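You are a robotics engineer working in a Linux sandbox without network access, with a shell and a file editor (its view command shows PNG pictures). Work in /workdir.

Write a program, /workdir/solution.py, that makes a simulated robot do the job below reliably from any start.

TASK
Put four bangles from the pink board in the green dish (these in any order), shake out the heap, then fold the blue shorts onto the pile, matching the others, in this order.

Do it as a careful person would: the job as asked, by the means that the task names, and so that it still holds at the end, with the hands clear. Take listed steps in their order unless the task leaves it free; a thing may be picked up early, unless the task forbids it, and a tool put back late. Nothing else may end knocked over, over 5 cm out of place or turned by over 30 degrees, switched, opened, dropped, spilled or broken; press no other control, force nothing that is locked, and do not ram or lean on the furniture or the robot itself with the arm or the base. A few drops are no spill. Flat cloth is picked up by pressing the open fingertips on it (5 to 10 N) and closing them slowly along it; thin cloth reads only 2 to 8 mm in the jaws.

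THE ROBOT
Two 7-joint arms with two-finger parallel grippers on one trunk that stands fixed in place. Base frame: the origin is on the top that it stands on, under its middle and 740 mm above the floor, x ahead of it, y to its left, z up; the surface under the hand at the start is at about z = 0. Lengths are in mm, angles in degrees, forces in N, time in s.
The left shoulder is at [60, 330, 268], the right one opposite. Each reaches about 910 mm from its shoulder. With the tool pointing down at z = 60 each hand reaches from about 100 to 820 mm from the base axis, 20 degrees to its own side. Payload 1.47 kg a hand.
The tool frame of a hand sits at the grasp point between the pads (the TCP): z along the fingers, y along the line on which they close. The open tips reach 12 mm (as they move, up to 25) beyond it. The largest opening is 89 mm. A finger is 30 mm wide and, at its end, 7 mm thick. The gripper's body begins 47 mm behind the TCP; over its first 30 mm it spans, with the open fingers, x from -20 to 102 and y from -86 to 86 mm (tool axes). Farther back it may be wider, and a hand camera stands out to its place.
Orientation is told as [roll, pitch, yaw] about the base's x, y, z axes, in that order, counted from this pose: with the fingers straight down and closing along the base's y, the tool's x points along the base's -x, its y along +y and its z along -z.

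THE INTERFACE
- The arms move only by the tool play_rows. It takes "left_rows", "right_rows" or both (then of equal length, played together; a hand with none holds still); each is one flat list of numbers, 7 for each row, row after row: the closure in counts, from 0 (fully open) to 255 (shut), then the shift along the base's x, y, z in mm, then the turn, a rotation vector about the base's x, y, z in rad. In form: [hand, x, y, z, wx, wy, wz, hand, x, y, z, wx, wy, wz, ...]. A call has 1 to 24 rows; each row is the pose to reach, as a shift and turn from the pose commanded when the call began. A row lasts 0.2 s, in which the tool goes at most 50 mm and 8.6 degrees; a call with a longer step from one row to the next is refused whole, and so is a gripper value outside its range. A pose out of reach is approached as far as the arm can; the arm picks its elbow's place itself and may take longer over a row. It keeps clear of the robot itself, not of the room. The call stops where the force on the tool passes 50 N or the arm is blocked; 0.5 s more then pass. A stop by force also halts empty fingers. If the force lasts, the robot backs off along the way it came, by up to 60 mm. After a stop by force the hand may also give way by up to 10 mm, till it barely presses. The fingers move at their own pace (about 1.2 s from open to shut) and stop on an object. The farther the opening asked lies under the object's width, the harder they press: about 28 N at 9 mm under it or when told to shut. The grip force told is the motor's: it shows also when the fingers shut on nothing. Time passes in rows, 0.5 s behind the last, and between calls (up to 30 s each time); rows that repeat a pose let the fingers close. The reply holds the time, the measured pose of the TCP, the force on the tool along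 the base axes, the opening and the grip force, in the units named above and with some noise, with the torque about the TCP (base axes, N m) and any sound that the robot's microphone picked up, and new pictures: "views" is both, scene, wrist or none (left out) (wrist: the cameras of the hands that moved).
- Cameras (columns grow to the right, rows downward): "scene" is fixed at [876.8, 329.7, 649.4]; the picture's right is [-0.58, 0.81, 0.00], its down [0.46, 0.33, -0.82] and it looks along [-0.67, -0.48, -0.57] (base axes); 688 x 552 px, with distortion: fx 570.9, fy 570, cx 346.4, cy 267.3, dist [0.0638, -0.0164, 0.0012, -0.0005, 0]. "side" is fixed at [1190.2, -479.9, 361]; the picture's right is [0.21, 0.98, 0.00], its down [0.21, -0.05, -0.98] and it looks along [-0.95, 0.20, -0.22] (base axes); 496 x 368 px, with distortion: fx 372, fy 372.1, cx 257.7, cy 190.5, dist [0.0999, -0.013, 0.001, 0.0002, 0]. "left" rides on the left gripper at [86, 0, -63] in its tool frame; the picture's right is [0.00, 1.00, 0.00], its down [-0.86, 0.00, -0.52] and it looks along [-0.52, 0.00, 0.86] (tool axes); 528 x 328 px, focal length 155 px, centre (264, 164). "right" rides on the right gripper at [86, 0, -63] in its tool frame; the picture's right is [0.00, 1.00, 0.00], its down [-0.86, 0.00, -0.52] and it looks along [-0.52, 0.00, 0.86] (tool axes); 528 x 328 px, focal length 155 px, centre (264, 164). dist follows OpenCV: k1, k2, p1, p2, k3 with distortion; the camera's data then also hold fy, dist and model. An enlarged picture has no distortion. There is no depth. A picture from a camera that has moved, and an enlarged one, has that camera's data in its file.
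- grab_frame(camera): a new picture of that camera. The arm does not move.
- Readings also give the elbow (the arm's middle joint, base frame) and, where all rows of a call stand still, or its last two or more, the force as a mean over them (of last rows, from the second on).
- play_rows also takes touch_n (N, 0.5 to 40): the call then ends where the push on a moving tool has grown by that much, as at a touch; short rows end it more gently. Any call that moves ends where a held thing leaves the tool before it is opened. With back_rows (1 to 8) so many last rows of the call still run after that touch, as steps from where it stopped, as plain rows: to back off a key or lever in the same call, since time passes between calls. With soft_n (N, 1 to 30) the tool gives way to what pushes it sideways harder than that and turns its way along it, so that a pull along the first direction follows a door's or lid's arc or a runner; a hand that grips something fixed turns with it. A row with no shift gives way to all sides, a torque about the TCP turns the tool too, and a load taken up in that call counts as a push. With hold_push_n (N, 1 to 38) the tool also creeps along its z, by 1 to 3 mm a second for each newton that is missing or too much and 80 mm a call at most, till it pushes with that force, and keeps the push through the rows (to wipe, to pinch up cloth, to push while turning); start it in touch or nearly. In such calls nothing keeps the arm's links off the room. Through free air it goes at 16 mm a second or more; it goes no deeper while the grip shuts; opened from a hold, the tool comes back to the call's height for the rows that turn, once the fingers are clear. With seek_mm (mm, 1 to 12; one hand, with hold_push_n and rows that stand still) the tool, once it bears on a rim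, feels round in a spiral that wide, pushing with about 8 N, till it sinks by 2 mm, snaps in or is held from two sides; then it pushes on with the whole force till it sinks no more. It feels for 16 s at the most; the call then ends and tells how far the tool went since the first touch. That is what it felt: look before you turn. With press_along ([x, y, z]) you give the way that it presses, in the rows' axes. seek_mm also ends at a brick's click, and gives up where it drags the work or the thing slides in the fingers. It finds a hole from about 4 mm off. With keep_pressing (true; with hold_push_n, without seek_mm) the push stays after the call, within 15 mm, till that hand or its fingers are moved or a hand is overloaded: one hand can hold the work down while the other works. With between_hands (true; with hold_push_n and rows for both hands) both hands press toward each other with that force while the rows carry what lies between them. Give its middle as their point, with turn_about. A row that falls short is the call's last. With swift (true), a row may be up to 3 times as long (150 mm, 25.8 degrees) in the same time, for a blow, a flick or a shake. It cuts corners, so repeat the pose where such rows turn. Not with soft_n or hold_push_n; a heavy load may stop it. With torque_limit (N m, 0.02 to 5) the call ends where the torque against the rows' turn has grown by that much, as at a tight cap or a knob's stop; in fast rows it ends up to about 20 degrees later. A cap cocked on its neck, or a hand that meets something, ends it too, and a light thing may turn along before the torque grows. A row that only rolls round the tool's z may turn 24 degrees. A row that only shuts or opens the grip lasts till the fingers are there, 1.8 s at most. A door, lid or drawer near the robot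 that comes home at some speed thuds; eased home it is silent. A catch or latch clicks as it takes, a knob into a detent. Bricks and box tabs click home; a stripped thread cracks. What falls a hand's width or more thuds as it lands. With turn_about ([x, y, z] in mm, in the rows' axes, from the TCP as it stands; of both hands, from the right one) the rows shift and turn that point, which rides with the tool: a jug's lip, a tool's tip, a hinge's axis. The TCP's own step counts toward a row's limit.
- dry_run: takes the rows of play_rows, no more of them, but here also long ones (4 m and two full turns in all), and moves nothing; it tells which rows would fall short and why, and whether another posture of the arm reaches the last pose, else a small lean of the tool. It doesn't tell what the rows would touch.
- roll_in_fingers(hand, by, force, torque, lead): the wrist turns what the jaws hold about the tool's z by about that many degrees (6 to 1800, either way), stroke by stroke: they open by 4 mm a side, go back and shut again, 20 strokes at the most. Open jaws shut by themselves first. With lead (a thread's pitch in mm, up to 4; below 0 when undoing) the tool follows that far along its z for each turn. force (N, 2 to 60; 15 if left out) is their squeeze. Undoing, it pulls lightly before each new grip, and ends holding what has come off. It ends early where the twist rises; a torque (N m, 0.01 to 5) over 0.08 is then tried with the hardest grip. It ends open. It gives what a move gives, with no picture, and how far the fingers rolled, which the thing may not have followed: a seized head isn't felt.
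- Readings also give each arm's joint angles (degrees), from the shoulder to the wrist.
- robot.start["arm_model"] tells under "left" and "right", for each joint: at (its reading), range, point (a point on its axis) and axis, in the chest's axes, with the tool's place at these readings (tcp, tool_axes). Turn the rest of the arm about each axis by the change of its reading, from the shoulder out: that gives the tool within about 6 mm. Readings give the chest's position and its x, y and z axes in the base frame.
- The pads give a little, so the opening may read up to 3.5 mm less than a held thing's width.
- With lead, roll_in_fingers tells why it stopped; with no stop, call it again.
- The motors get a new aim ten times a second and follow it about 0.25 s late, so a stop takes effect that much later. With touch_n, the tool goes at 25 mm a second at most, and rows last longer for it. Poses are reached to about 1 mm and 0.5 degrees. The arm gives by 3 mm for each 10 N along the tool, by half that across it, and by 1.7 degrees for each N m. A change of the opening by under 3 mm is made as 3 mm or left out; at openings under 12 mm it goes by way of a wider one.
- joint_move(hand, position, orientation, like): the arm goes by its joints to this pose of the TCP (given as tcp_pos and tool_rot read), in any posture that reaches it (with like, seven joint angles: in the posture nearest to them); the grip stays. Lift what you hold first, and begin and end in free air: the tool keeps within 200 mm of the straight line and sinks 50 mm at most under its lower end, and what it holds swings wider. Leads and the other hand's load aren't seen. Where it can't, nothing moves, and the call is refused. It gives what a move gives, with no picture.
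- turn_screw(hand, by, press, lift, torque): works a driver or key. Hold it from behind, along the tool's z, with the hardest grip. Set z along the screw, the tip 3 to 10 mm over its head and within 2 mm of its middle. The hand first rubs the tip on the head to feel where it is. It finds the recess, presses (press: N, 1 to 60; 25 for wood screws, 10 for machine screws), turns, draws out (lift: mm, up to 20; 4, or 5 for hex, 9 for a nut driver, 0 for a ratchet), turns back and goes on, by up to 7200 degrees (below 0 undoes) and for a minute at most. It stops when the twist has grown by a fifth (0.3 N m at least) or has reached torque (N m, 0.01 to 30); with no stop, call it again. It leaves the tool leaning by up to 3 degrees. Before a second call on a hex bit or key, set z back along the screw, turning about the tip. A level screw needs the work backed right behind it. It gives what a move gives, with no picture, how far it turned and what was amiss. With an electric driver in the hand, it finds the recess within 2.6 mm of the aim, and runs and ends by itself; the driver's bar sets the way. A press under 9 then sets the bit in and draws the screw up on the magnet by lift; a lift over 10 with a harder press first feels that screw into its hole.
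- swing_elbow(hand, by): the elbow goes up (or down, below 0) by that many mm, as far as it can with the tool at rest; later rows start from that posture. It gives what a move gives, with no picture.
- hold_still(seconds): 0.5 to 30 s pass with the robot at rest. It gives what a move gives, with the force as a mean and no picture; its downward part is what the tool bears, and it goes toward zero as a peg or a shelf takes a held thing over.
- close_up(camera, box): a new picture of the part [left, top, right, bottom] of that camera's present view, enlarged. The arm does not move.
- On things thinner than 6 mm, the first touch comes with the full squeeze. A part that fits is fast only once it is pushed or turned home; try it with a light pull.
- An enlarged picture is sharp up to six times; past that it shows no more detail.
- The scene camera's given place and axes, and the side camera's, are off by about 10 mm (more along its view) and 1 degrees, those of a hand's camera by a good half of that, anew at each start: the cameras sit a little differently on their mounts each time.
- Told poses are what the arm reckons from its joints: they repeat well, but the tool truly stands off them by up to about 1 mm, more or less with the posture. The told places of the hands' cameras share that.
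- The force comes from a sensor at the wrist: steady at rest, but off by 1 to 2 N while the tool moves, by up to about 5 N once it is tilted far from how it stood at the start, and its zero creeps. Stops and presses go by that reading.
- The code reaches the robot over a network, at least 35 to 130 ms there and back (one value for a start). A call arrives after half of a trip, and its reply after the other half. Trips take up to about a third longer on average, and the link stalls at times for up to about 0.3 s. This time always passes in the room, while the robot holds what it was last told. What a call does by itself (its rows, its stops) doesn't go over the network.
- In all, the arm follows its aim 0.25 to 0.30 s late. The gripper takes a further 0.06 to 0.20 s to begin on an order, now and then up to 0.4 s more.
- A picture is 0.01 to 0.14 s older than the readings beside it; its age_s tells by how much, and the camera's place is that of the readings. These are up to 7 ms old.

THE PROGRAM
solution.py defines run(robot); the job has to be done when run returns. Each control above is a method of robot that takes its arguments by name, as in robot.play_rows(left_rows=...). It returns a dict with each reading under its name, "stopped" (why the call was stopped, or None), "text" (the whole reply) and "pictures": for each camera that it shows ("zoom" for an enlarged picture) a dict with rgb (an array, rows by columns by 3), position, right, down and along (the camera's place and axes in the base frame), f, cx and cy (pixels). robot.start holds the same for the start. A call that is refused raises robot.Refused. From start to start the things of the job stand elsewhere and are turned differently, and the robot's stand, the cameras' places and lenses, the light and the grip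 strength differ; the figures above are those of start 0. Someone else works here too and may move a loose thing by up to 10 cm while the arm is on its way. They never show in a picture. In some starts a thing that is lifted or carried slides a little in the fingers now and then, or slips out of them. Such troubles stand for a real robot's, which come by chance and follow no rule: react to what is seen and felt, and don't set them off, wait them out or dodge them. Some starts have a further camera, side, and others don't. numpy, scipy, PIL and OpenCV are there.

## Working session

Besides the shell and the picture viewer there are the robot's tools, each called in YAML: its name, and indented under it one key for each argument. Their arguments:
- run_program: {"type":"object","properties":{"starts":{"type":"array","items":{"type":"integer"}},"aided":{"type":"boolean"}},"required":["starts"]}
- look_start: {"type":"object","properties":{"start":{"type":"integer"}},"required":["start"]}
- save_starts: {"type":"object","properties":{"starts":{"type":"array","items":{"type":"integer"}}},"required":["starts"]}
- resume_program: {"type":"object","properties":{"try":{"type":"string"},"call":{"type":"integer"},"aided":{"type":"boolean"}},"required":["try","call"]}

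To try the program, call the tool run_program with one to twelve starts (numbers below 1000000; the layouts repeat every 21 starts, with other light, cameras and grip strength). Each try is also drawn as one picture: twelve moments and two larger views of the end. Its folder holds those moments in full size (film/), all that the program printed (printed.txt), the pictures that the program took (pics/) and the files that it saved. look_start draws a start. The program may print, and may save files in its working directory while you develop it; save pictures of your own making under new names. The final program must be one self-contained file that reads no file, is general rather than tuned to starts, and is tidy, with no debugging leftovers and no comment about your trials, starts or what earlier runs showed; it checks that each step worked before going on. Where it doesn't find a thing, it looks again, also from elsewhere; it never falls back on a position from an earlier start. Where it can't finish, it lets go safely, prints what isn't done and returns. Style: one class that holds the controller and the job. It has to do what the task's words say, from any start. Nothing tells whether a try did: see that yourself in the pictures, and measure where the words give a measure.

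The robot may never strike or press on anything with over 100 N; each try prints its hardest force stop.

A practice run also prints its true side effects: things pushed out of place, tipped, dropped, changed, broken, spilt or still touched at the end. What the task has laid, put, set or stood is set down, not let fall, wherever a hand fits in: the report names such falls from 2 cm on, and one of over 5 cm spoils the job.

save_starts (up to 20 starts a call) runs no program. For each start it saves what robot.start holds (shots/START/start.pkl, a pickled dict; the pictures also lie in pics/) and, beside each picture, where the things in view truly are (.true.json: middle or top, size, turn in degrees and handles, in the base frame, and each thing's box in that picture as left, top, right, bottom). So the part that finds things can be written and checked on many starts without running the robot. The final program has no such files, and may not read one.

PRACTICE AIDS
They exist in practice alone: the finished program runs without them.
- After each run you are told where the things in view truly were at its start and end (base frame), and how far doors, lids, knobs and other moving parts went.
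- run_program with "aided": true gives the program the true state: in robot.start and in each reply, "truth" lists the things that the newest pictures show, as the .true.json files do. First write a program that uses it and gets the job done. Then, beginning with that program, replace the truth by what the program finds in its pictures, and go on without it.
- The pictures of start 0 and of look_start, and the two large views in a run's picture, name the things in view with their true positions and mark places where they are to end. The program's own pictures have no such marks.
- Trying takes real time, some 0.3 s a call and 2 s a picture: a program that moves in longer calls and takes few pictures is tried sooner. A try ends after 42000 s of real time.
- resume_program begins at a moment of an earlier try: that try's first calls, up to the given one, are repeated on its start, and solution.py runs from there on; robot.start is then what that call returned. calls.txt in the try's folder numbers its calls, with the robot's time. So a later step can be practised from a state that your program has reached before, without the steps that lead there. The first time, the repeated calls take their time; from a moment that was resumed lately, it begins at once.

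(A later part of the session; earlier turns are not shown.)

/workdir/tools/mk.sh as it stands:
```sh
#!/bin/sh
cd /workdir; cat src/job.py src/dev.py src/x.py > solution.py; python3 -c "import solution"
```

run_program:
  starts: [0,1,2,3,4,5,6,7,8,9,10,11]
  aided: true

```text
start 0: the program ran to its end; ended at 5 s after 4 calls; force stops 0; side effects: none; picture: runs/074_start0/film.png
truly, at the start (base frame, mm): bangle middle [531.0, -172.0, 14.0], turned 71.0 degrees; keep dish top [488.0, 99.0, 10.0], turned 86.0 degrees; bangle middle [431.0, -35.0, 15.0], turned -94.0 degrees; bangle middle [530.0, -62.0, 15.0], turned 27.0 degrees; bangle middle [430.0, -318.0, 9.0], turned 39.0 degrees; blue denim shorts middle [187.0, -687.0, 33.0], its own corners (two of the hem, then the upper outer ends) [[115.0, -749.0, 1.0], [232.0, -732.0, 1.0], [238.0, -666.0, 3.0], [64.0, -624.0, 6.0]], the middle of its top edge [225.0, -589.0, 1.0], 24% lying open; folded cream shorts middle [245.0, 32.0, 34.0], turned 88.0 degrees; pink board middle [330.0, 19.0, 3.0], turned 86.0 degrees; folded black shorts middle [253.0, 29.0, 15.0], turned 85.0 degrees; green dish middle [488.0, 99.0, 19.0], turned 86.0 degrees
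truly, at the end (base frame, mm): bangle middle [531.0, -172.0, 14.0], turned 71.0 degrees; keep dish top [488.0, 99.0, 10.0], turned 86.0 degrees; bangle middle [431.0, -35.0, 15.0], turned -94.0 degrees; bangle middle [530.0, -62.0, 15.0], turned 27.0 degrees; bangle middle [430.0, -318.0, 9.0], turned 39.0 degrees; blue denim shorts middle [187.0, -687.0, 33.0], its own corners (two of the hem, then the upper outer ends) [[115.0, -749.0, 1.0], [232.0, -732.0, 1.0], [238.0, -666.0, 3.0], [64.0, -624.0, 6.0]], the middle of its top edge [225.0, -589.0, 1.0], 24% lying open; yellow small plug middle [341.0, 345.0, 6.0], turned 90.0 degrees; yellow wide plug middle [340.0, 405.0, 6.0], turned 90.0 degrees; white small plug middle [339.0, 459.0, 6.0], turned 90.0 degrees; yellow lead middle [459.0, 375.0, 2.0]; white wide plug middle [340.0, 519.0, 6.0], turned 90.0 degrees; white lead middle [460.0, 489.0, 2.0]

start 1: the program ran to its end; ended at 6 s after 4 calls; force stops 0; side effects: none; picture: runs/074_start1/film.png
truly, at the start (base frame, mm): bangle middle [553.0, -103.0, 13.0], turned 87.0 degrees; keep dish top [471.0, 159.0, 10.0], turned 89.0 degrees; bangle middle [424.0, -61.0, 15.0], turned -91.0 degrees; bangle middle [507.0, 18.0, 15.0], turned -91.0 degrees; bangle middle [421.0, 22.0, 15.0], turned -91.0 degrees; blue denim shorts middle [241.0, -706.0, 33.0], its own corners (two of the hem, then the upper outer ends) [[173.0, -774.0, 1.0], [288.0, -748.0, 1.0], [290.0, -682.0, 3.0], [114.0, -652.0, 6.0]], the middle of its top edge [272.0, -606.0, 1.0], 24% lying open; folded cream shorts middle [232.0, 80.0, 34.0], turned 90.0 degrees; folded black shorts middle [242.0, 81.0, 15.0], turned 88.0 degrees; pink board middle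 [318.0, 71.0, 3.0], turned 89.0 degrees; green dish middle [471.0, 159.0, 19.0], turned 89.0 degrees
truly, at the end (base frame, mm): bangle middle [553.0, -103.0, 13.0], turned 87.0 degrees; keep dish top [471.0, 159.0, 10.0], turned 89.0 degrees; bangle middle [424.0, -61.0, 15.0], turned -91.0 degrees; bangle middle [507.0, 18.0, 15.0], turned -91.0 degrees; bangle middle [421.0, 22.0, 15.0], turned -91.0 degrees; blue denim shorts middle [241.0, -706.0, 33.0], its own corners (two of the hem, then the upper outer ends) [[173.0, -774.0, 1.0], [288.0, -748.0, 1.0], [290.0, -682.0, 3.0], [114.0, -652.0, 6.0]], the middle of its top edge [272.0, -606.0, 1.0], 24% lying open; yellow small plug middle [341.0, 395.0, 6.0], turned 90.0 degrees; yellow wide plug middle [340.0, 455.0, 6.0], turned 90.0 degrees; yellow lead middle [459.0, 425.0, 2.0]; white small plug middle [339.0, 509.0, 6.0], turned 90.0 degrees; green dish middle [471.0, 159.0, 19.0], turned 89.0 degrees; folded cream shorts middle [232.0, 80.0, 34.0], turned 90.0 degrees; white wide plug middle [340.0, 569.0, 6.0], turned 90.0 degrees

start 2: the program ran to its end; ended at 4 s after 4 calls; force stops 0; side effects: none; picture: runs/074_start2/film.png
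truly, at the start (base frame, mm): bangle middle [571.0, -136.0, 15.0], turned -28.0 degrees; keep dish top [486.0, -1.0, 10.0], turned 91.0 degrees; bangle middle [531.0, -223.0, 15.0], turned -89.0 degrees; bangle middle [472.0, -364.0, 9.0], turned -30.0 degrees; bangle middle [439.0, -139.0, 15.0], turned -89.0 degrees; blue denim shorts middle [248.0, -807.0, 33.0], its own corners (two of the hem, then the upper outer ends) [[186.0, -879.0, 1.0], [300.0, -845.0, 1.0], [296.0, -778.0, 3.0], [117.0, -763.0, 6.0]], the middle of its top edge [272.0, -704.0, 1.0], 24% lying open; green dish middle [486.0, -1.0, 19.0], turned 91.0 degrees; pink board middle [335.0, -92.0, 3.0], turned 91.0 degrees; folded cream shorts middle [249.0, -86.0, 34.0], turned 92.0 degrees; folded black shorts middle [259.0, -83.0, 15.0], turned 89.0 degrees
truly, at the end (base frame, mm): bangle middle [571.0, -136.0, 15.0], turned -28.0 degrees; keep dish top [486.0, -1.0, 10.0], turned 91.0 degrees; bangle middle [531.0, -223.0, 15.0], turned -89.0 degrees; bangle middle [472.0, -364.0, 9.0], turned -30.0 degrees; bangle middle [439.0, -139.0, 15.0], turned -89.0 degrees; blue denim shorts middle [248.0, -807.0, 33.0], its own corners (two of the hem, then the upper outer ends) [[186.0, -879.0, 1.0], [300.0, -845.0, 1.0], [296.0, -778.0, 3.0], [117.0, -763.0, 6.0]], the middle of its top edge [272.0, -704.0, 1.0], 24% lying open; yellow wide plug middle [340.0, 355.0, 6.0], turned 90.0 degrees; yellow small plug middle [341.0, 295.0, 6.0], turned 90.0 degrees; white small plug middle [339.0, 409.0, 6.0], turned 90.0 degrees; yellow lead middle [459.0, 325.0, 2.0]; white wide plug middle [340.0, 469.0, 6.0], turned 90.0 degrees; white lead middle [460.0, 439.0, 2.0]; wiring chart middle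 [100.0, 610.0, 172.0], turned 90.0 degrees

start 3: the program ran to its end; ended at 5 s after 4 calls; force stops 0; side effects: none; picture: runs/074_start3/film.png
truly, at the start (base frame, mm): bangle middle [527.0, -122.0, 15.0], turned 119.0 degrees; keep dish top [482.0, 121.0, 10.0], turned 87.0 degrees; bangle middle [543.0, -23.0, 15.0], turned 15.0 degrees; bangle middle [427.0, -14.0, 15.0], turned -93.0 degrees; bangle middle [426.0, -96.0, 15.0], turned -93.0 degrees; blue denim shorts middle [143.0, -727.0, 33.0], its own corners (two of the hem, then the upper outer ends) [[99.0, -812.0, 2.0], [201.0, -752.0, 1.0], [182.0, -689.0, 3.0], [5.0, -715.0, 6.0]], the middle of its top edge [142.0, -622.0, 1.0], 24% lying open; green dish middle [482.0, 121.0, 19.0], turned 87.0 degrees; pink board middle [326.0, 40.0, 3.0], turned 87.0 degrees; folded cream shorts middle [241.0, 52.0, 34.0], turned 88.0 degrees; folded black shorts middle [249.0, 50.0, 15.0], turned 85.0 degrees
truly, at the end (base frame, mm): bangle middle [527.0, -122.0, 15.0], turned 119.0 degrees; keep dish top [482.0, 121.0, 10.0], turned 87.0 degrees; bangle middle [543.0, -23.0, 15.0], turned 15.0 degrees; bangle middle [427.0, -14.0, 15.0], turned -93.0 degrees; bangle middle [426.0, -96.0, 15.0], turned -93.0 degrees; blue denim shorts middle [143.0, -727.0, 33.0], its own corners (two of the hem, then the upper outer ends) [[99.0, -812.0, 2.0], [201.0, -752.0, 1.0], [182.0, -689.0, 3.0], [5.0, -715.0, 6.0]], the middle of its top edge [142.0, -622.0, 1.0], 24% lying open; yellow small plug middle [341.0, 395.0, 6.0], turned 90.0 degrees; yellow wide plug middle [340.0, 455.0, 6.0], turned 90.0 degrees; yellow lead middle [459.0, 425.0, 2.0]; white small plug middle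 [339.0, 509.0, 6.0], turned 90.0 degrees; white wide plug middle [340.0, 569.0, 6.0], turned 90.0 degrees; green dish middle [482.0, 121.0, 19.0], turned 87.0 degrees

start 4: the program ran to its end; ended at 5 s after 4 calls; force stops 0; side effects: none; picture: runs/074_start4/film.png
truly, at the start (base frame, mm): bangle middle [429.0, -249.0, 9.0], turned 140.0 degrees; keep dish top [464.0, 177.0, 10.0], turned 94.0 degrees; bangle middle [521.0, -43.0, 15.0], turned -86.0 degrees; bangle middle [425.0, 36.0, 15.0], turned -86.0 degrees; bangle middle [547.0, 45.0, 15.0], turned -112.0 degrees; blue denim shorts middle [115.0, -661.0, 33.0], its own corners (two of the hem, then the upper outer ends) [[43.0, -723.0, 1.0], [160.0, -706.0, 1.0], [166.0, -640.0, 3.0], [-8.0, -598.0, 6.0]], the middle of its top edge [153.0, -563.0, 1.0], 24% lying open; folded cream shorts middle [232.0, 79.0, 34.0], turned 95.0 degrees; folded black shorts middle [241.0, 85.0, 15.0], turned 92.0 degrees; pink board middle [318.0, 77.0, 3.0], turned 94.0 degrees; green dish middle [464.0, 177.0, 19.0], turned 94.0 degrees
truly, at the end (base frame, mm): bangle middle [429.0, -249.0, 9.0], turned 140.0 degrees; keep dish top [464.0, 177.0, 10.0], turned 94.0 degrees; bangle middle [521.0, -43.0, 15.0], turned -86.0 degrees; bangle middle [425.0, 36.0, 15.0], turned -86.0 degrees; bangle middle [547.0, 45.0, 15.0], turned -112.0 degrees; blue denim shorts middle [115.0, -661.0, 33.0], its own corners (two of the hem, then the upper outer ends) [[43.0, -723.0, 1.0], [160.0, -706.0, 1.0], [166.0, -640.0, 3.0], [-8.0, -598.0, 6.0]], the middle of its top edge [153.0, -563.0, 1.0], 24% lying open; yellow small plug middle [341.0, 395.0, 6.0], turned 90.0 degrees; yellow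 wide plug middle [340.0, 455.0, 6.0], turned 90.0 degrees; yellow lead middle [459.0, 425.0, 2.0]; white small plug middle [339.0, 509.0, 6.0], turned 90.0 degrees; green dish middle [464.0, 177.0, 19.0], turned 94.0 degrees; folded cream shorts middle [232.0, 79.0, 34.0], turned 95.0 degrees; white wide plug middle [340.0, 569.0, 6.0], turned 90.0 degrees

start 5: the program ran to its end; ended at 5 s after 4 calls; force stops 0; side effects: none; picture: runs/074_start5/film.png
truly, at the start (base frame, mm): bangle middle [516.0, 38.0, 15.0], turned -89.0 degrees; keep dish top [477.0, 178.0, 10.0], turned 91.0 degrees; bangle middle [522.0, -45.0, 15.0], turned -89.0 degrees; bangle middle [401.0, -269.0, 9.0], turned 169.0 degrees; bangle middle [430.0, 39.0, 15.0], turned -89.0 degrees; blue denim shorts middle [173.0, -789.0, 27.0], its own corners (two of the hem, then the upper outer ends) [[86.0, -826.0, -1.0], [205.0, -830.0, -14.0], [229.0, -781.0, 3.0], [72.0, -692.0, 6.0]], the middle of its top edge [237.0, -703.0, 1.0], 23% lying open; folded cream shorts middle [240.0, 92.0, 34.0], turned 92.0 degrees; pink board middle [326.0, 86.0, 3.0], turned 91.0 degrees; folded black shorts middle [249.0, 95.0, 15.0], turned 89.0 degrees; green dish middle [477.0, 178.0, 19.0], turned 91.0 degrees
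truly, at the end (base frame, mm): bangle middle [516.0, 38.0, 15.0], turned -89.0 degrees; keep dish top [477.0, 178.0, 10.0], turned 91.0 degrees; bangle middle [522.0, -45.0, 15.0], turned -89.0 degrees; bangle middle [401.0, -269.0, 9.0], turned 169.0 degrees; bangle middle [430.0, 39.0, 15.0], turned -89.0 degrees; blue denim shorts middle [173.0, -789.0, 27.0], its own corners (two of the hem, then the upper outer ends) [[86.0, -826.0, -1.0], [205.0, -830.0, -14.0], [229.0, -781.0, 3.0], [72.0, -692.0, 6.0]], the middle of its top edge [237.0, -703.0, 1.0], 23% lying open; yellow small plug middle [341.0, 395.0, 6.0], turned 90.0 degrees; yellow wide plug middle [340.0, 455.0, 6.0], turned 90.0 degrees; yellow lead middle [459.0, 425.0, 2.0]; white small plug middle [339.0, 509.0, 6.0], turned 90.0 degrees; green dish middle [477.0, 178.0, 19.0], turned 91.0 degrees; folded cream shorts middle [240.0, 92.0, 34.0], turned 92.0 degrees; pink board middle [326.0, 86.0, 3.0], turned 91.0 degrees

start 6: the program ran to its end; ended at 5 s after 4 calls; force stops 0; side effects: none; picture: runs/074_start6/film.png
truly, at the start (base frame, mm): bangle middle [564.0, 55.0, 15.0], turned 175.0 degrees; keep dish top [479.0, 171.0, 10.0], turned 93.0 degrees; bangle middle [533.0, -49.0, 15.0], turned -87.0 degrees; bangle middle [414.0, -273.0, 9.0], turned -2.0 degrees; bangle middle [438.0, 31.0, 15.0], turned -87.0 degrees; blue denim shorts middle [98.0, -720.0, 33.0], its own corners (two of the hem, then the upper outer ends) [[54.0, -805.0, 1.0], [156.0, -746.0, 1.0], [138.0, -682.0, 3.0], [-40.0, -708.0, 6.0]], the middle of its top edge [97.0, -615.0, 1.0], 24% lying open; pink board middle [331.0, 74.0, 3.0], turned 93.0 degrees; green dish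 middle [479.0, 171.0, 19.0], turned 93.0 degrees; folded cream shorts middle [245.0, 77.0, 34.0], turned 94.0 degrees; folded black shorts middle [254.0, 83.0, 15.0], turned 91.0 degrees
truly, at the end (base frame, mm): bangle middle [564.0, 55.0, 15.0], turned 175.0 degrees; keep dish top [479.0, 171.0, 10.0], turned 93.0 degrees; bangle middle [533.0, -49.0, 15.0], turned -87.0 degrees; bangle middle [414.0, -273.0, 9.0], turned -2.0 degrees; bangle middle [438.0, 31.0, 15.0], turned -87.0 degrees; blue denim shorts middle [98.0, -720.0, 33.0], its own corners (two of the hem, then the upper outer ends) [[54.0, -805.0, 1.0], [156.0, -746.0, 1.0], [138.0, -682.0, 3.0], [-40.0, -708.0, 6.0]], the middle of its top edge [97.0, -615.0, 1.0], 24% lying open; yellow small plug middle [341.0, 395.0, 6.0], turned 90.0 degrees; yellow wide plug middle [340.0, 455.0, 6.0], turned 90.0 degrees; yellow lead middle [459.0, 425.0, 2.0]; white small plug middle [339.0, 509.0, 6.0], turned 90.0 degrees; green dish middle [479.0, 171.0, 19.0], turned 93.0 degrees; folded cream shorts middle [245.0, 77.0, 34.0], turned 94.0 degrees; white wide plug middle [340.0, 569.0, 6.0], turned 90.0 degrees

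start 7: the program ran to its end; ended at 5 s after 4 calls; force stops 0; side effects: none; picture: runs/074_start7/film.png
truly, at the start (base frame, mm): bangle middle [428.0, -74.0, 15.0], turned -92.0 degrees; keep dish top [480.0, 144.0, 10.0], turned 88.0 degrees; bangle middle [536.0, -79.0, 15.0], turned 91.0 degrees; bangle middle [427.0, 8.0, 15.0], turned -92.0 degrees; bangle middle [526.0, 16.0, 15.0], turned -70.0 degrees; blue denim shorts middle [166.0, -776.0, 30.0], its own corners (two of the hem, then the upper outer ends) [[79.0, -813.0, 2.0], [196.0, -830.0, -5.0], [221.0, -770.0, 3.0], [67.0, -679.0, 6.0]], the middle of its top edge [232.0, -693.0, 1.0], 24% lying open; green dish middle [480.0, 144.0, 19.0], turned 88.0 degrees; pink board middle [325.0, 60.0, 3.0], turned 88.0 degrees; folded cream shorts middle [240.0, 70.0, 34.0], turned 89.0 degrees; folded black shorts middle [249.0, 70.0, 15.0], turned 87.0 degrees
truly, at the end (base frame, mm): bangle middle [428.0, -74.0, 15.0], turned -92.0 degrees; keep dish top [480.0, 144.0, 10.0], turned 88.0 degrees; bangle middle [536.0, -79.0, 15.0], turned 91.0 degrees; bangle middle [427.0, 8.0, 15.0], turned -92.0 degrees; bangle middle [526.0, 16.0, 15.0], turned -70.0 degrees; blue denim shorts middle [166.0, -776.0, 30.0], its own corners (two of the hem, then the upper outer ends) [[79.0, -813.0, 2.0], [196.0, -830.0, -5.0], [221.0, -770.0, 3.0], [67.0, -679.0, 6.0]], the middle of its top edge [232.0, -693.0, 1.0], 24% lying open; yellow small plug middle [341.0, 395.0, 6.0], turned 90.0 degrees; yellow wide plug middle [340.0, 455.0, 6.0], turned 90.0 degrees; yellow lead middle [459.0, 425.0, 2.0]; white small plug middle [339.0, 509.0, 6.0], turned 90.0 degrees; green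 dish middle [480.0, 144.0, 19.0], turned 88.0 degrees; white wide plug middle [340.0, 569.0, 6.0], turned 90.0 degrees; folded cream shorts middle [240.0, 70.0, 34.0], turned 89.0 degrees

start 8: the program ran to its end; ended at 4 s after 4 calls; force stops 0; side effects: none; picture: runs/074_start8/film.png
truly, at the start (base frame, mm): bangle middle [426.0, -56.0, 15.0], turned -84.0 degrees; keep dish top [459.0, 86.0, 10.0], turned 96.0 degrees; bangle middle [517.0, -38.0, 15.0], turned -74.0 degrees; bangle middle [544.0, -143.0, 15.0], turned 36.0 degrees; bangle middle [395.0, -342.0, 9.0], turned -135.0 degrees; blue denim shorts middle [107.0, -794.0, 33.0], its own corners (two of the hem, then the upper outer ends) [[29.0, -850.0, 1.0], [147.0, -843.0, 1.0], [159.0, -777.0, 3.0], [-11.0, -721.0, 6.0]], the middle of its top edge [153.0, -700.0, 1.0], 24% lying open; folded cream shorts middle [232.0, -22.0, 34.0], turned 98.0 degrees; folded black shorts middle [240.0, -19.0, 15.0], turned 95.0 degrees; pink board middle [318.0, -20.0, 3.0], turned 96.0 degrees; green dish middle [459.0, 86.0, 19.0], turned 96.0 degrees
truly, at the end (base frame, mm): bangle middle [426.0, -56.0, 15.0], turned -84.0 degrees; keep dish top [459.0, 86.0, 10.0], turned 96.0 degrees; bangle middle [517.0, -38.0, 15.0], turned -74.0 degrees; bangle middle [544.0, -143.0, 15.0], turned 36.0 degrees; bangle middle [395.0, -342.0, 9.0], turned -135.0 degrees; blue denim shorts middle [107.0, -794.0, 33.0], its own corners (two of the hem, then the upper outer ends) [[29.0, -850.0, 1.0], [147.0, -843.0, 1.0], [159.0, -777.0, 3.0], [-11.0, -721.0, 6.0]], the middle of its top edge [153.0, -700.0, 1.0], 24% lying open; yellow wide plug middle [340.0, 355.0, 6.0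], turned 90.0 degrees; yellow small plug middle [341.0, 295.0, 6.0], turned 90.0 degrees; white small plug middle [339.0, 409.0, 6.0], turned 90.0 degrees; yellow lead middle [459.0, 325.0, 2.0]; white wide plug middle [340.0, 469.0, 6.0], turned 90.0 degrees; white lead middle [460.0, 439.0, 2.0]; wiring chart middle [100.0, 610.0, 172.0], turned 90.0 degrees

start 9: the program ran to its end; ended at 5 s after 4 calls; force stops 0; side effects: none; picture: runs/074_start9/film.png
truly, at the start (base frame, mm): bangle middle [518.0, -243.0, 9.0], turned 116.0 degrees; keep dish top [462.0, 159.0, 10.0], turned 94.0 degrees; bangle middle [425.0, 18.0, 15.0], turned -86.0 degrees; bangle middle [550.0, -99.0, 13.0], turned -110.0 degrees; bangle middle [511.0, 22.0, 15.0], turned -86.0 degrees; blue denim shorts middle [197.0, -739.0, 33.0], its own corners (two of the hem, then the upper outer ends) [[130.0, -808.0, 2.0], [245.0, -780.0, 1.0], [246.0, -714.0, 3.0], [69.0, -688.0, 6.0]], the middle of its top edge [226.0, -639.0, 1.0], 24% lying open; folded cream shorts middle [232.0, 58.0, 34.0], turned 96.0 degrees; folded black shorts middle [240.0, 63.0, 15.0], turned 93.0 degrees; pink board middle [318.0, 58.0, 3.0], turned 94.0 degrees; green dish middle [462.0, 159.0, 19.0], turned 94.0 degrees
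truly, at the end (base frame, mm): bangle middle [518.0, -243.0, 9.0], turned 116.0 degrees; keep dish top [462.0, 159.0, 10.0], turned 94.0 degrees; bangle middle [425.0, 18.0, 15.0], turned -86.0 degrees; bangle middle [550.0, -99.0, 13.0], turned -110.0 degrees; bangle middle [511.0, 22.0, 15.0], turned -86.0 degrees; blue denim shorts middle [197.0, -739.0, 33.0], its own corners (two of the hem, then the upper outer ends) [[130.0, -808.0, 2.0], [245.0, -780.0, 1.0], [246.0, -714.0, 3.0], [69.0, -688.0, 6.0]], the middle of its top edge [226.0, -639.0, 1.0], 24% lying open; yellow small plug middle [341.0, 395.0, 6.0], turned 90.0 degrees; yellow wide plug middle [340.0, 455.0, 6.0], turned 90.0 degrees; yellow lead middle [459.0, 425.0, 2.0]; white small plug middle [339.0, 509.0, 6.0], turned 90.0 degrees; green dish middle [462.0, 159.0, 19.0], turned 94.0 degrees; white wide plug middle [340.0, 569.0, 6.0], turned 90.0 degrees

start 10: the program ran to its end; ended at 4 s after 4 calls; force stops 0; side effects: none; picture: runs/074_start10/film.png
truly, at the start (base frame, mm): bangle middle [412.0, -311.0, 9.0], turned -72.0 degrees; keep dish top [497.0, 123.0, 10.0], turned 89.0 degrees; bangle middle [447.0, -14.0, 15.0], turned -91.0 degrees; bangle middle [537.0, -101.0, 15.0], turned -91.0 degrees; bangle middle [546.0, -4.0, 15.0], turned 18.0 degrees; blue denim shorts middle [196.0, -817.0, 30.0], its own corners (two of the hem, then the upper outer ends) [[136.0, -885.0, -12.0], [248.0, -853.0, 1.0], [243.0, -786.0, 3.0], [64.0, -775.0, 6.0]], the middle of its top edge [218.0, -713.0, 1.0], 24% lying open; folded cream shorts middle [258.0, 44.0, 34.0], turned 90.0 degrees; folded black shorts middle [268.0, 45.0, 15.0], turned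 88.0 degrees; pink board middle [344.0, 35.0, 3.0], turned 89.0 degrees; green dish middle [497.0, 123.0, 19.0], turned 89.0 degrees
truly, at the end (base frame, mm): bangle middle [412.0, -311.0, 9.0], turned -72.0 degrees; keep dish top [497.0, 123.0, 10.0], turned 89.0 degrees; bangle middle [447.0, -14.0, 15.0], turned -91.0 degrees; bangle middle [537.0, -101.0, 15.0], turned -91.0 degrees; bangle middle [546.0, -4.0, 15.0], turned 18.0 degrees; blue denim shorts middle [196.0, -817.0, 30.0], its own corners (two of the hem, then the upper outer ends) [[136.0, -885.0, -12.0], [248.0, -853.0, 1.0], [243.0, -786.0, 3.0], [64.0, -775.0, 6.0]], the middle of its top edge [218.0, -713.0, 1.0], 24% lying open; yellow small plug middle [341.0, 345.0, 6.0], turned 90.0 degrees; yellow wide plug middle [340.0, 405.0, 6.0], turned 90.0 degrees; white small plug middle [339.0, 459.0, 6.0], turned 90.0 degrees; yellow lead middle [459.0, 375.0, 2.0]; white wide plug middle [340.0, 519.0, 6.0], turned 90.0 degrees; white lead middle [460.0, 489.0, 2.0]

start 11: the program ran to its end; ended at 4 s after 4 calls; force stops 0; side effects: none; picture: runs/074_start11/film.png
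truly, at the start (base frame, mm): bangle middle [462.0, -340.0, 9.0], turned 117.0 degrees; keep dish top [461.0, 50.0, 10.0], turned 93.0 degrees; bangle middle [547.0, -88.0, 15.0], turned -128.0 degrees; bangle middle [421.0, -91.0, 15.0], turned -87.0 degrees; bangle middle [550.0, -183.0, 15.0], turned -141.0 degrees; blue denim shorts middle [230.0, -821.0, 33.0], its own corners (two of the hem, then the upper outer ends) [[180.0, -903.0, 1.0], [286.0, -851.0, 1.0], [272.0, -786.0, 3.0], [93.0, -800.0, 6.0]], the middle of its top edge [236.0, -717.0, 1.0], 24% lying open; folded cream shorts middle [229.0, -47.0, 34.0], turned 95.0 degrees; pink board middle [315.0, -49.0, 3.0], turned 93.0 degrees; green dish middle [461.0, 50.0, 19.0], turned 93.0 degrees; folded black shorts middle [237.0, -41.0, 15.0], turned 92.0 degrees
truly, at the end (base frame, mm): bangle middle [462.0, -340.0, 9.0], turned 117.0 degrees; keep dish top [461.0, 50.0, 10.0], turned 93.0 degrees; bangle middle [547.0, -88.0, 15.0], turned -128.0 degrees; bangle middle [421.0, -91.0, 15.0], turned -87.0 degrees; bangle middle [550.0, -183.0, 15.0], turned -141.0 degrees; blue denim shorts middle [230.0, -821.0, 33.0], its own corners (two of the hem, then the upper outer ends) [[180.0, -903.0, 1.0], [286.0, -851.0, 1.0], [272.0, -786.0, 3.0], [93.0, -800.0, 6.0]], the middle of its top edge [236.0, -717.0, 1.0], 24% lying open; yellow wide plug middle [340.0, 355.0, 6.0], turned 90.0 degrees; yellow small plug middle [341.0, 295.0, 6.0], turned 90.0 degrees; white small plug middle [339.0, 409.0, 6.0], turned 90.0 degrees; white wide plug middle [340.0, 469.0, 6.0], turned 90.0 degrees; yellow lead middle [459.0, 325.0, 2.0]; white lead middle [460.0, 439.0, 2.0]; wiring chart middle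 [100.0, 610.0, 172.0], turned 90.0 degrees
```

```bash
cd /workdir; cat runs/074_start0/log.txt | cut -c1-200; grep -n "def survey" -A3 src/dev.py
```

```text
  joint_move left [45, 3, 4, 100, 0, 77, -132] -> [2, -39, -1, 126, -1, 93, -119] None
  joint_move left [2, -39, -1, 126, -1, 93, -119] -> [2, -39, -1, 126, -1, 93, -119] None
store_bangles #4 t=5 | l p[330, 330, 381] f[0, 0, 0] g88.8/0 q[2, -39, -1, 125, 0, 94, -119] | r p[358, -496, 372] f[0, 0, 0] g88.8/0 q[-59, -28, 22, 118, 10, 89, 140]
END n
    try: job.run()
         ~~~~~~~^^
  File "solution.py", line 1381, in run
    Job.run(s); s.rings("FINAL")
    ~~~~~~~^^^
  File "solution.py", line 1267, in run
    step()
    ~~~~^^
  File "solution.py", line 1363, in f
    try: return inner(s, *a, **k)
                ~~~~~^^^^^^^^^^^^
  File "solution.py", line 770, in store_bangles
    loose, fruitless = self.survey(), 0
                       ~~~~~~~~~~~^^
  File "solution.py", line 1363, in f
    try: return inner(s, *a, **k)
                ~~~~~^^^^^^^^^^^^
TypeError: Dev.survey() missing 1 required positional argument: 'first'

51:    def survey(s, first):
52-        r = super().survey(first)
53-        if s.T("bangle"):
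54-            B = [np.array(t["centre"]) for t in s.robot.start["truth"] if t["name"] == "bangle"]
```

```bash
cd /workdir; sed -i 's/def survey(s, first):/def survey(s, *a):/; s/r = super().survey(first)/r = super().survey(*a)/' src/dev.py; sh tools/mk.sh; sed -n '/^class Exp/,$p' solution.py | head -30
```

```text
class Exp(Dev):
    def run(s):
        here = os.getcwd().split("/")[-1]; s.start = int(here.split("start")[1]); s.count = 0
        s.mode = [(0, 0, -85), (0, 30, -76), (0, 0, -62), (1, -40, -90), (2, 32, -82), (2, 32, -64), (2, 0, 15),
                  (3, 62, -78), (3, -5, -5), (3, 8, -32), (3, -32, -66), (3, -55, -82)][s.start]
        Job.run(s); s.rings("FINAL")
    def rings(s, tag):
        r = s.robot.grab_frame(camera="scene"); d = s.T("green")[0]["centre"]
        print(tag, "t=%.0f" % s.now["time"], "dish", I(d[:2]), [I(np.array(t["centre"]) - at(d, 0)) for t in s.T("bangle")])
    def set_bangle(s, cell, spin):
        s.count += 1
        if s.count - 1 == s.mode[0]:
            m, a = s.dish; p = m + s.mode[1] * unit(a) + s.mode[2] * unit(a + 90) - RING_RADIUS * unit(cell)
            s.follow(s.turning_way("right", at(p, 80), spin), rest=1); s.jaws(["right"], 30.0); s.shift("right", 100 * UP, rest=3)
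            s.rings("DROPPED"); raise RuntimeError("test drop")
        super().set_bangle(cell, spin)
    def take_bangle(s, ring, *a):
        r = super().take_bangle(ring, *a); print("TAKE", I(ring[:2] - s.dish[0][:2]), r); return r
    def level_bangle(s, *a):
        super().level_bangle(*a); s.rings("LEVELLED")
    def fold_shorts(s): pass
```

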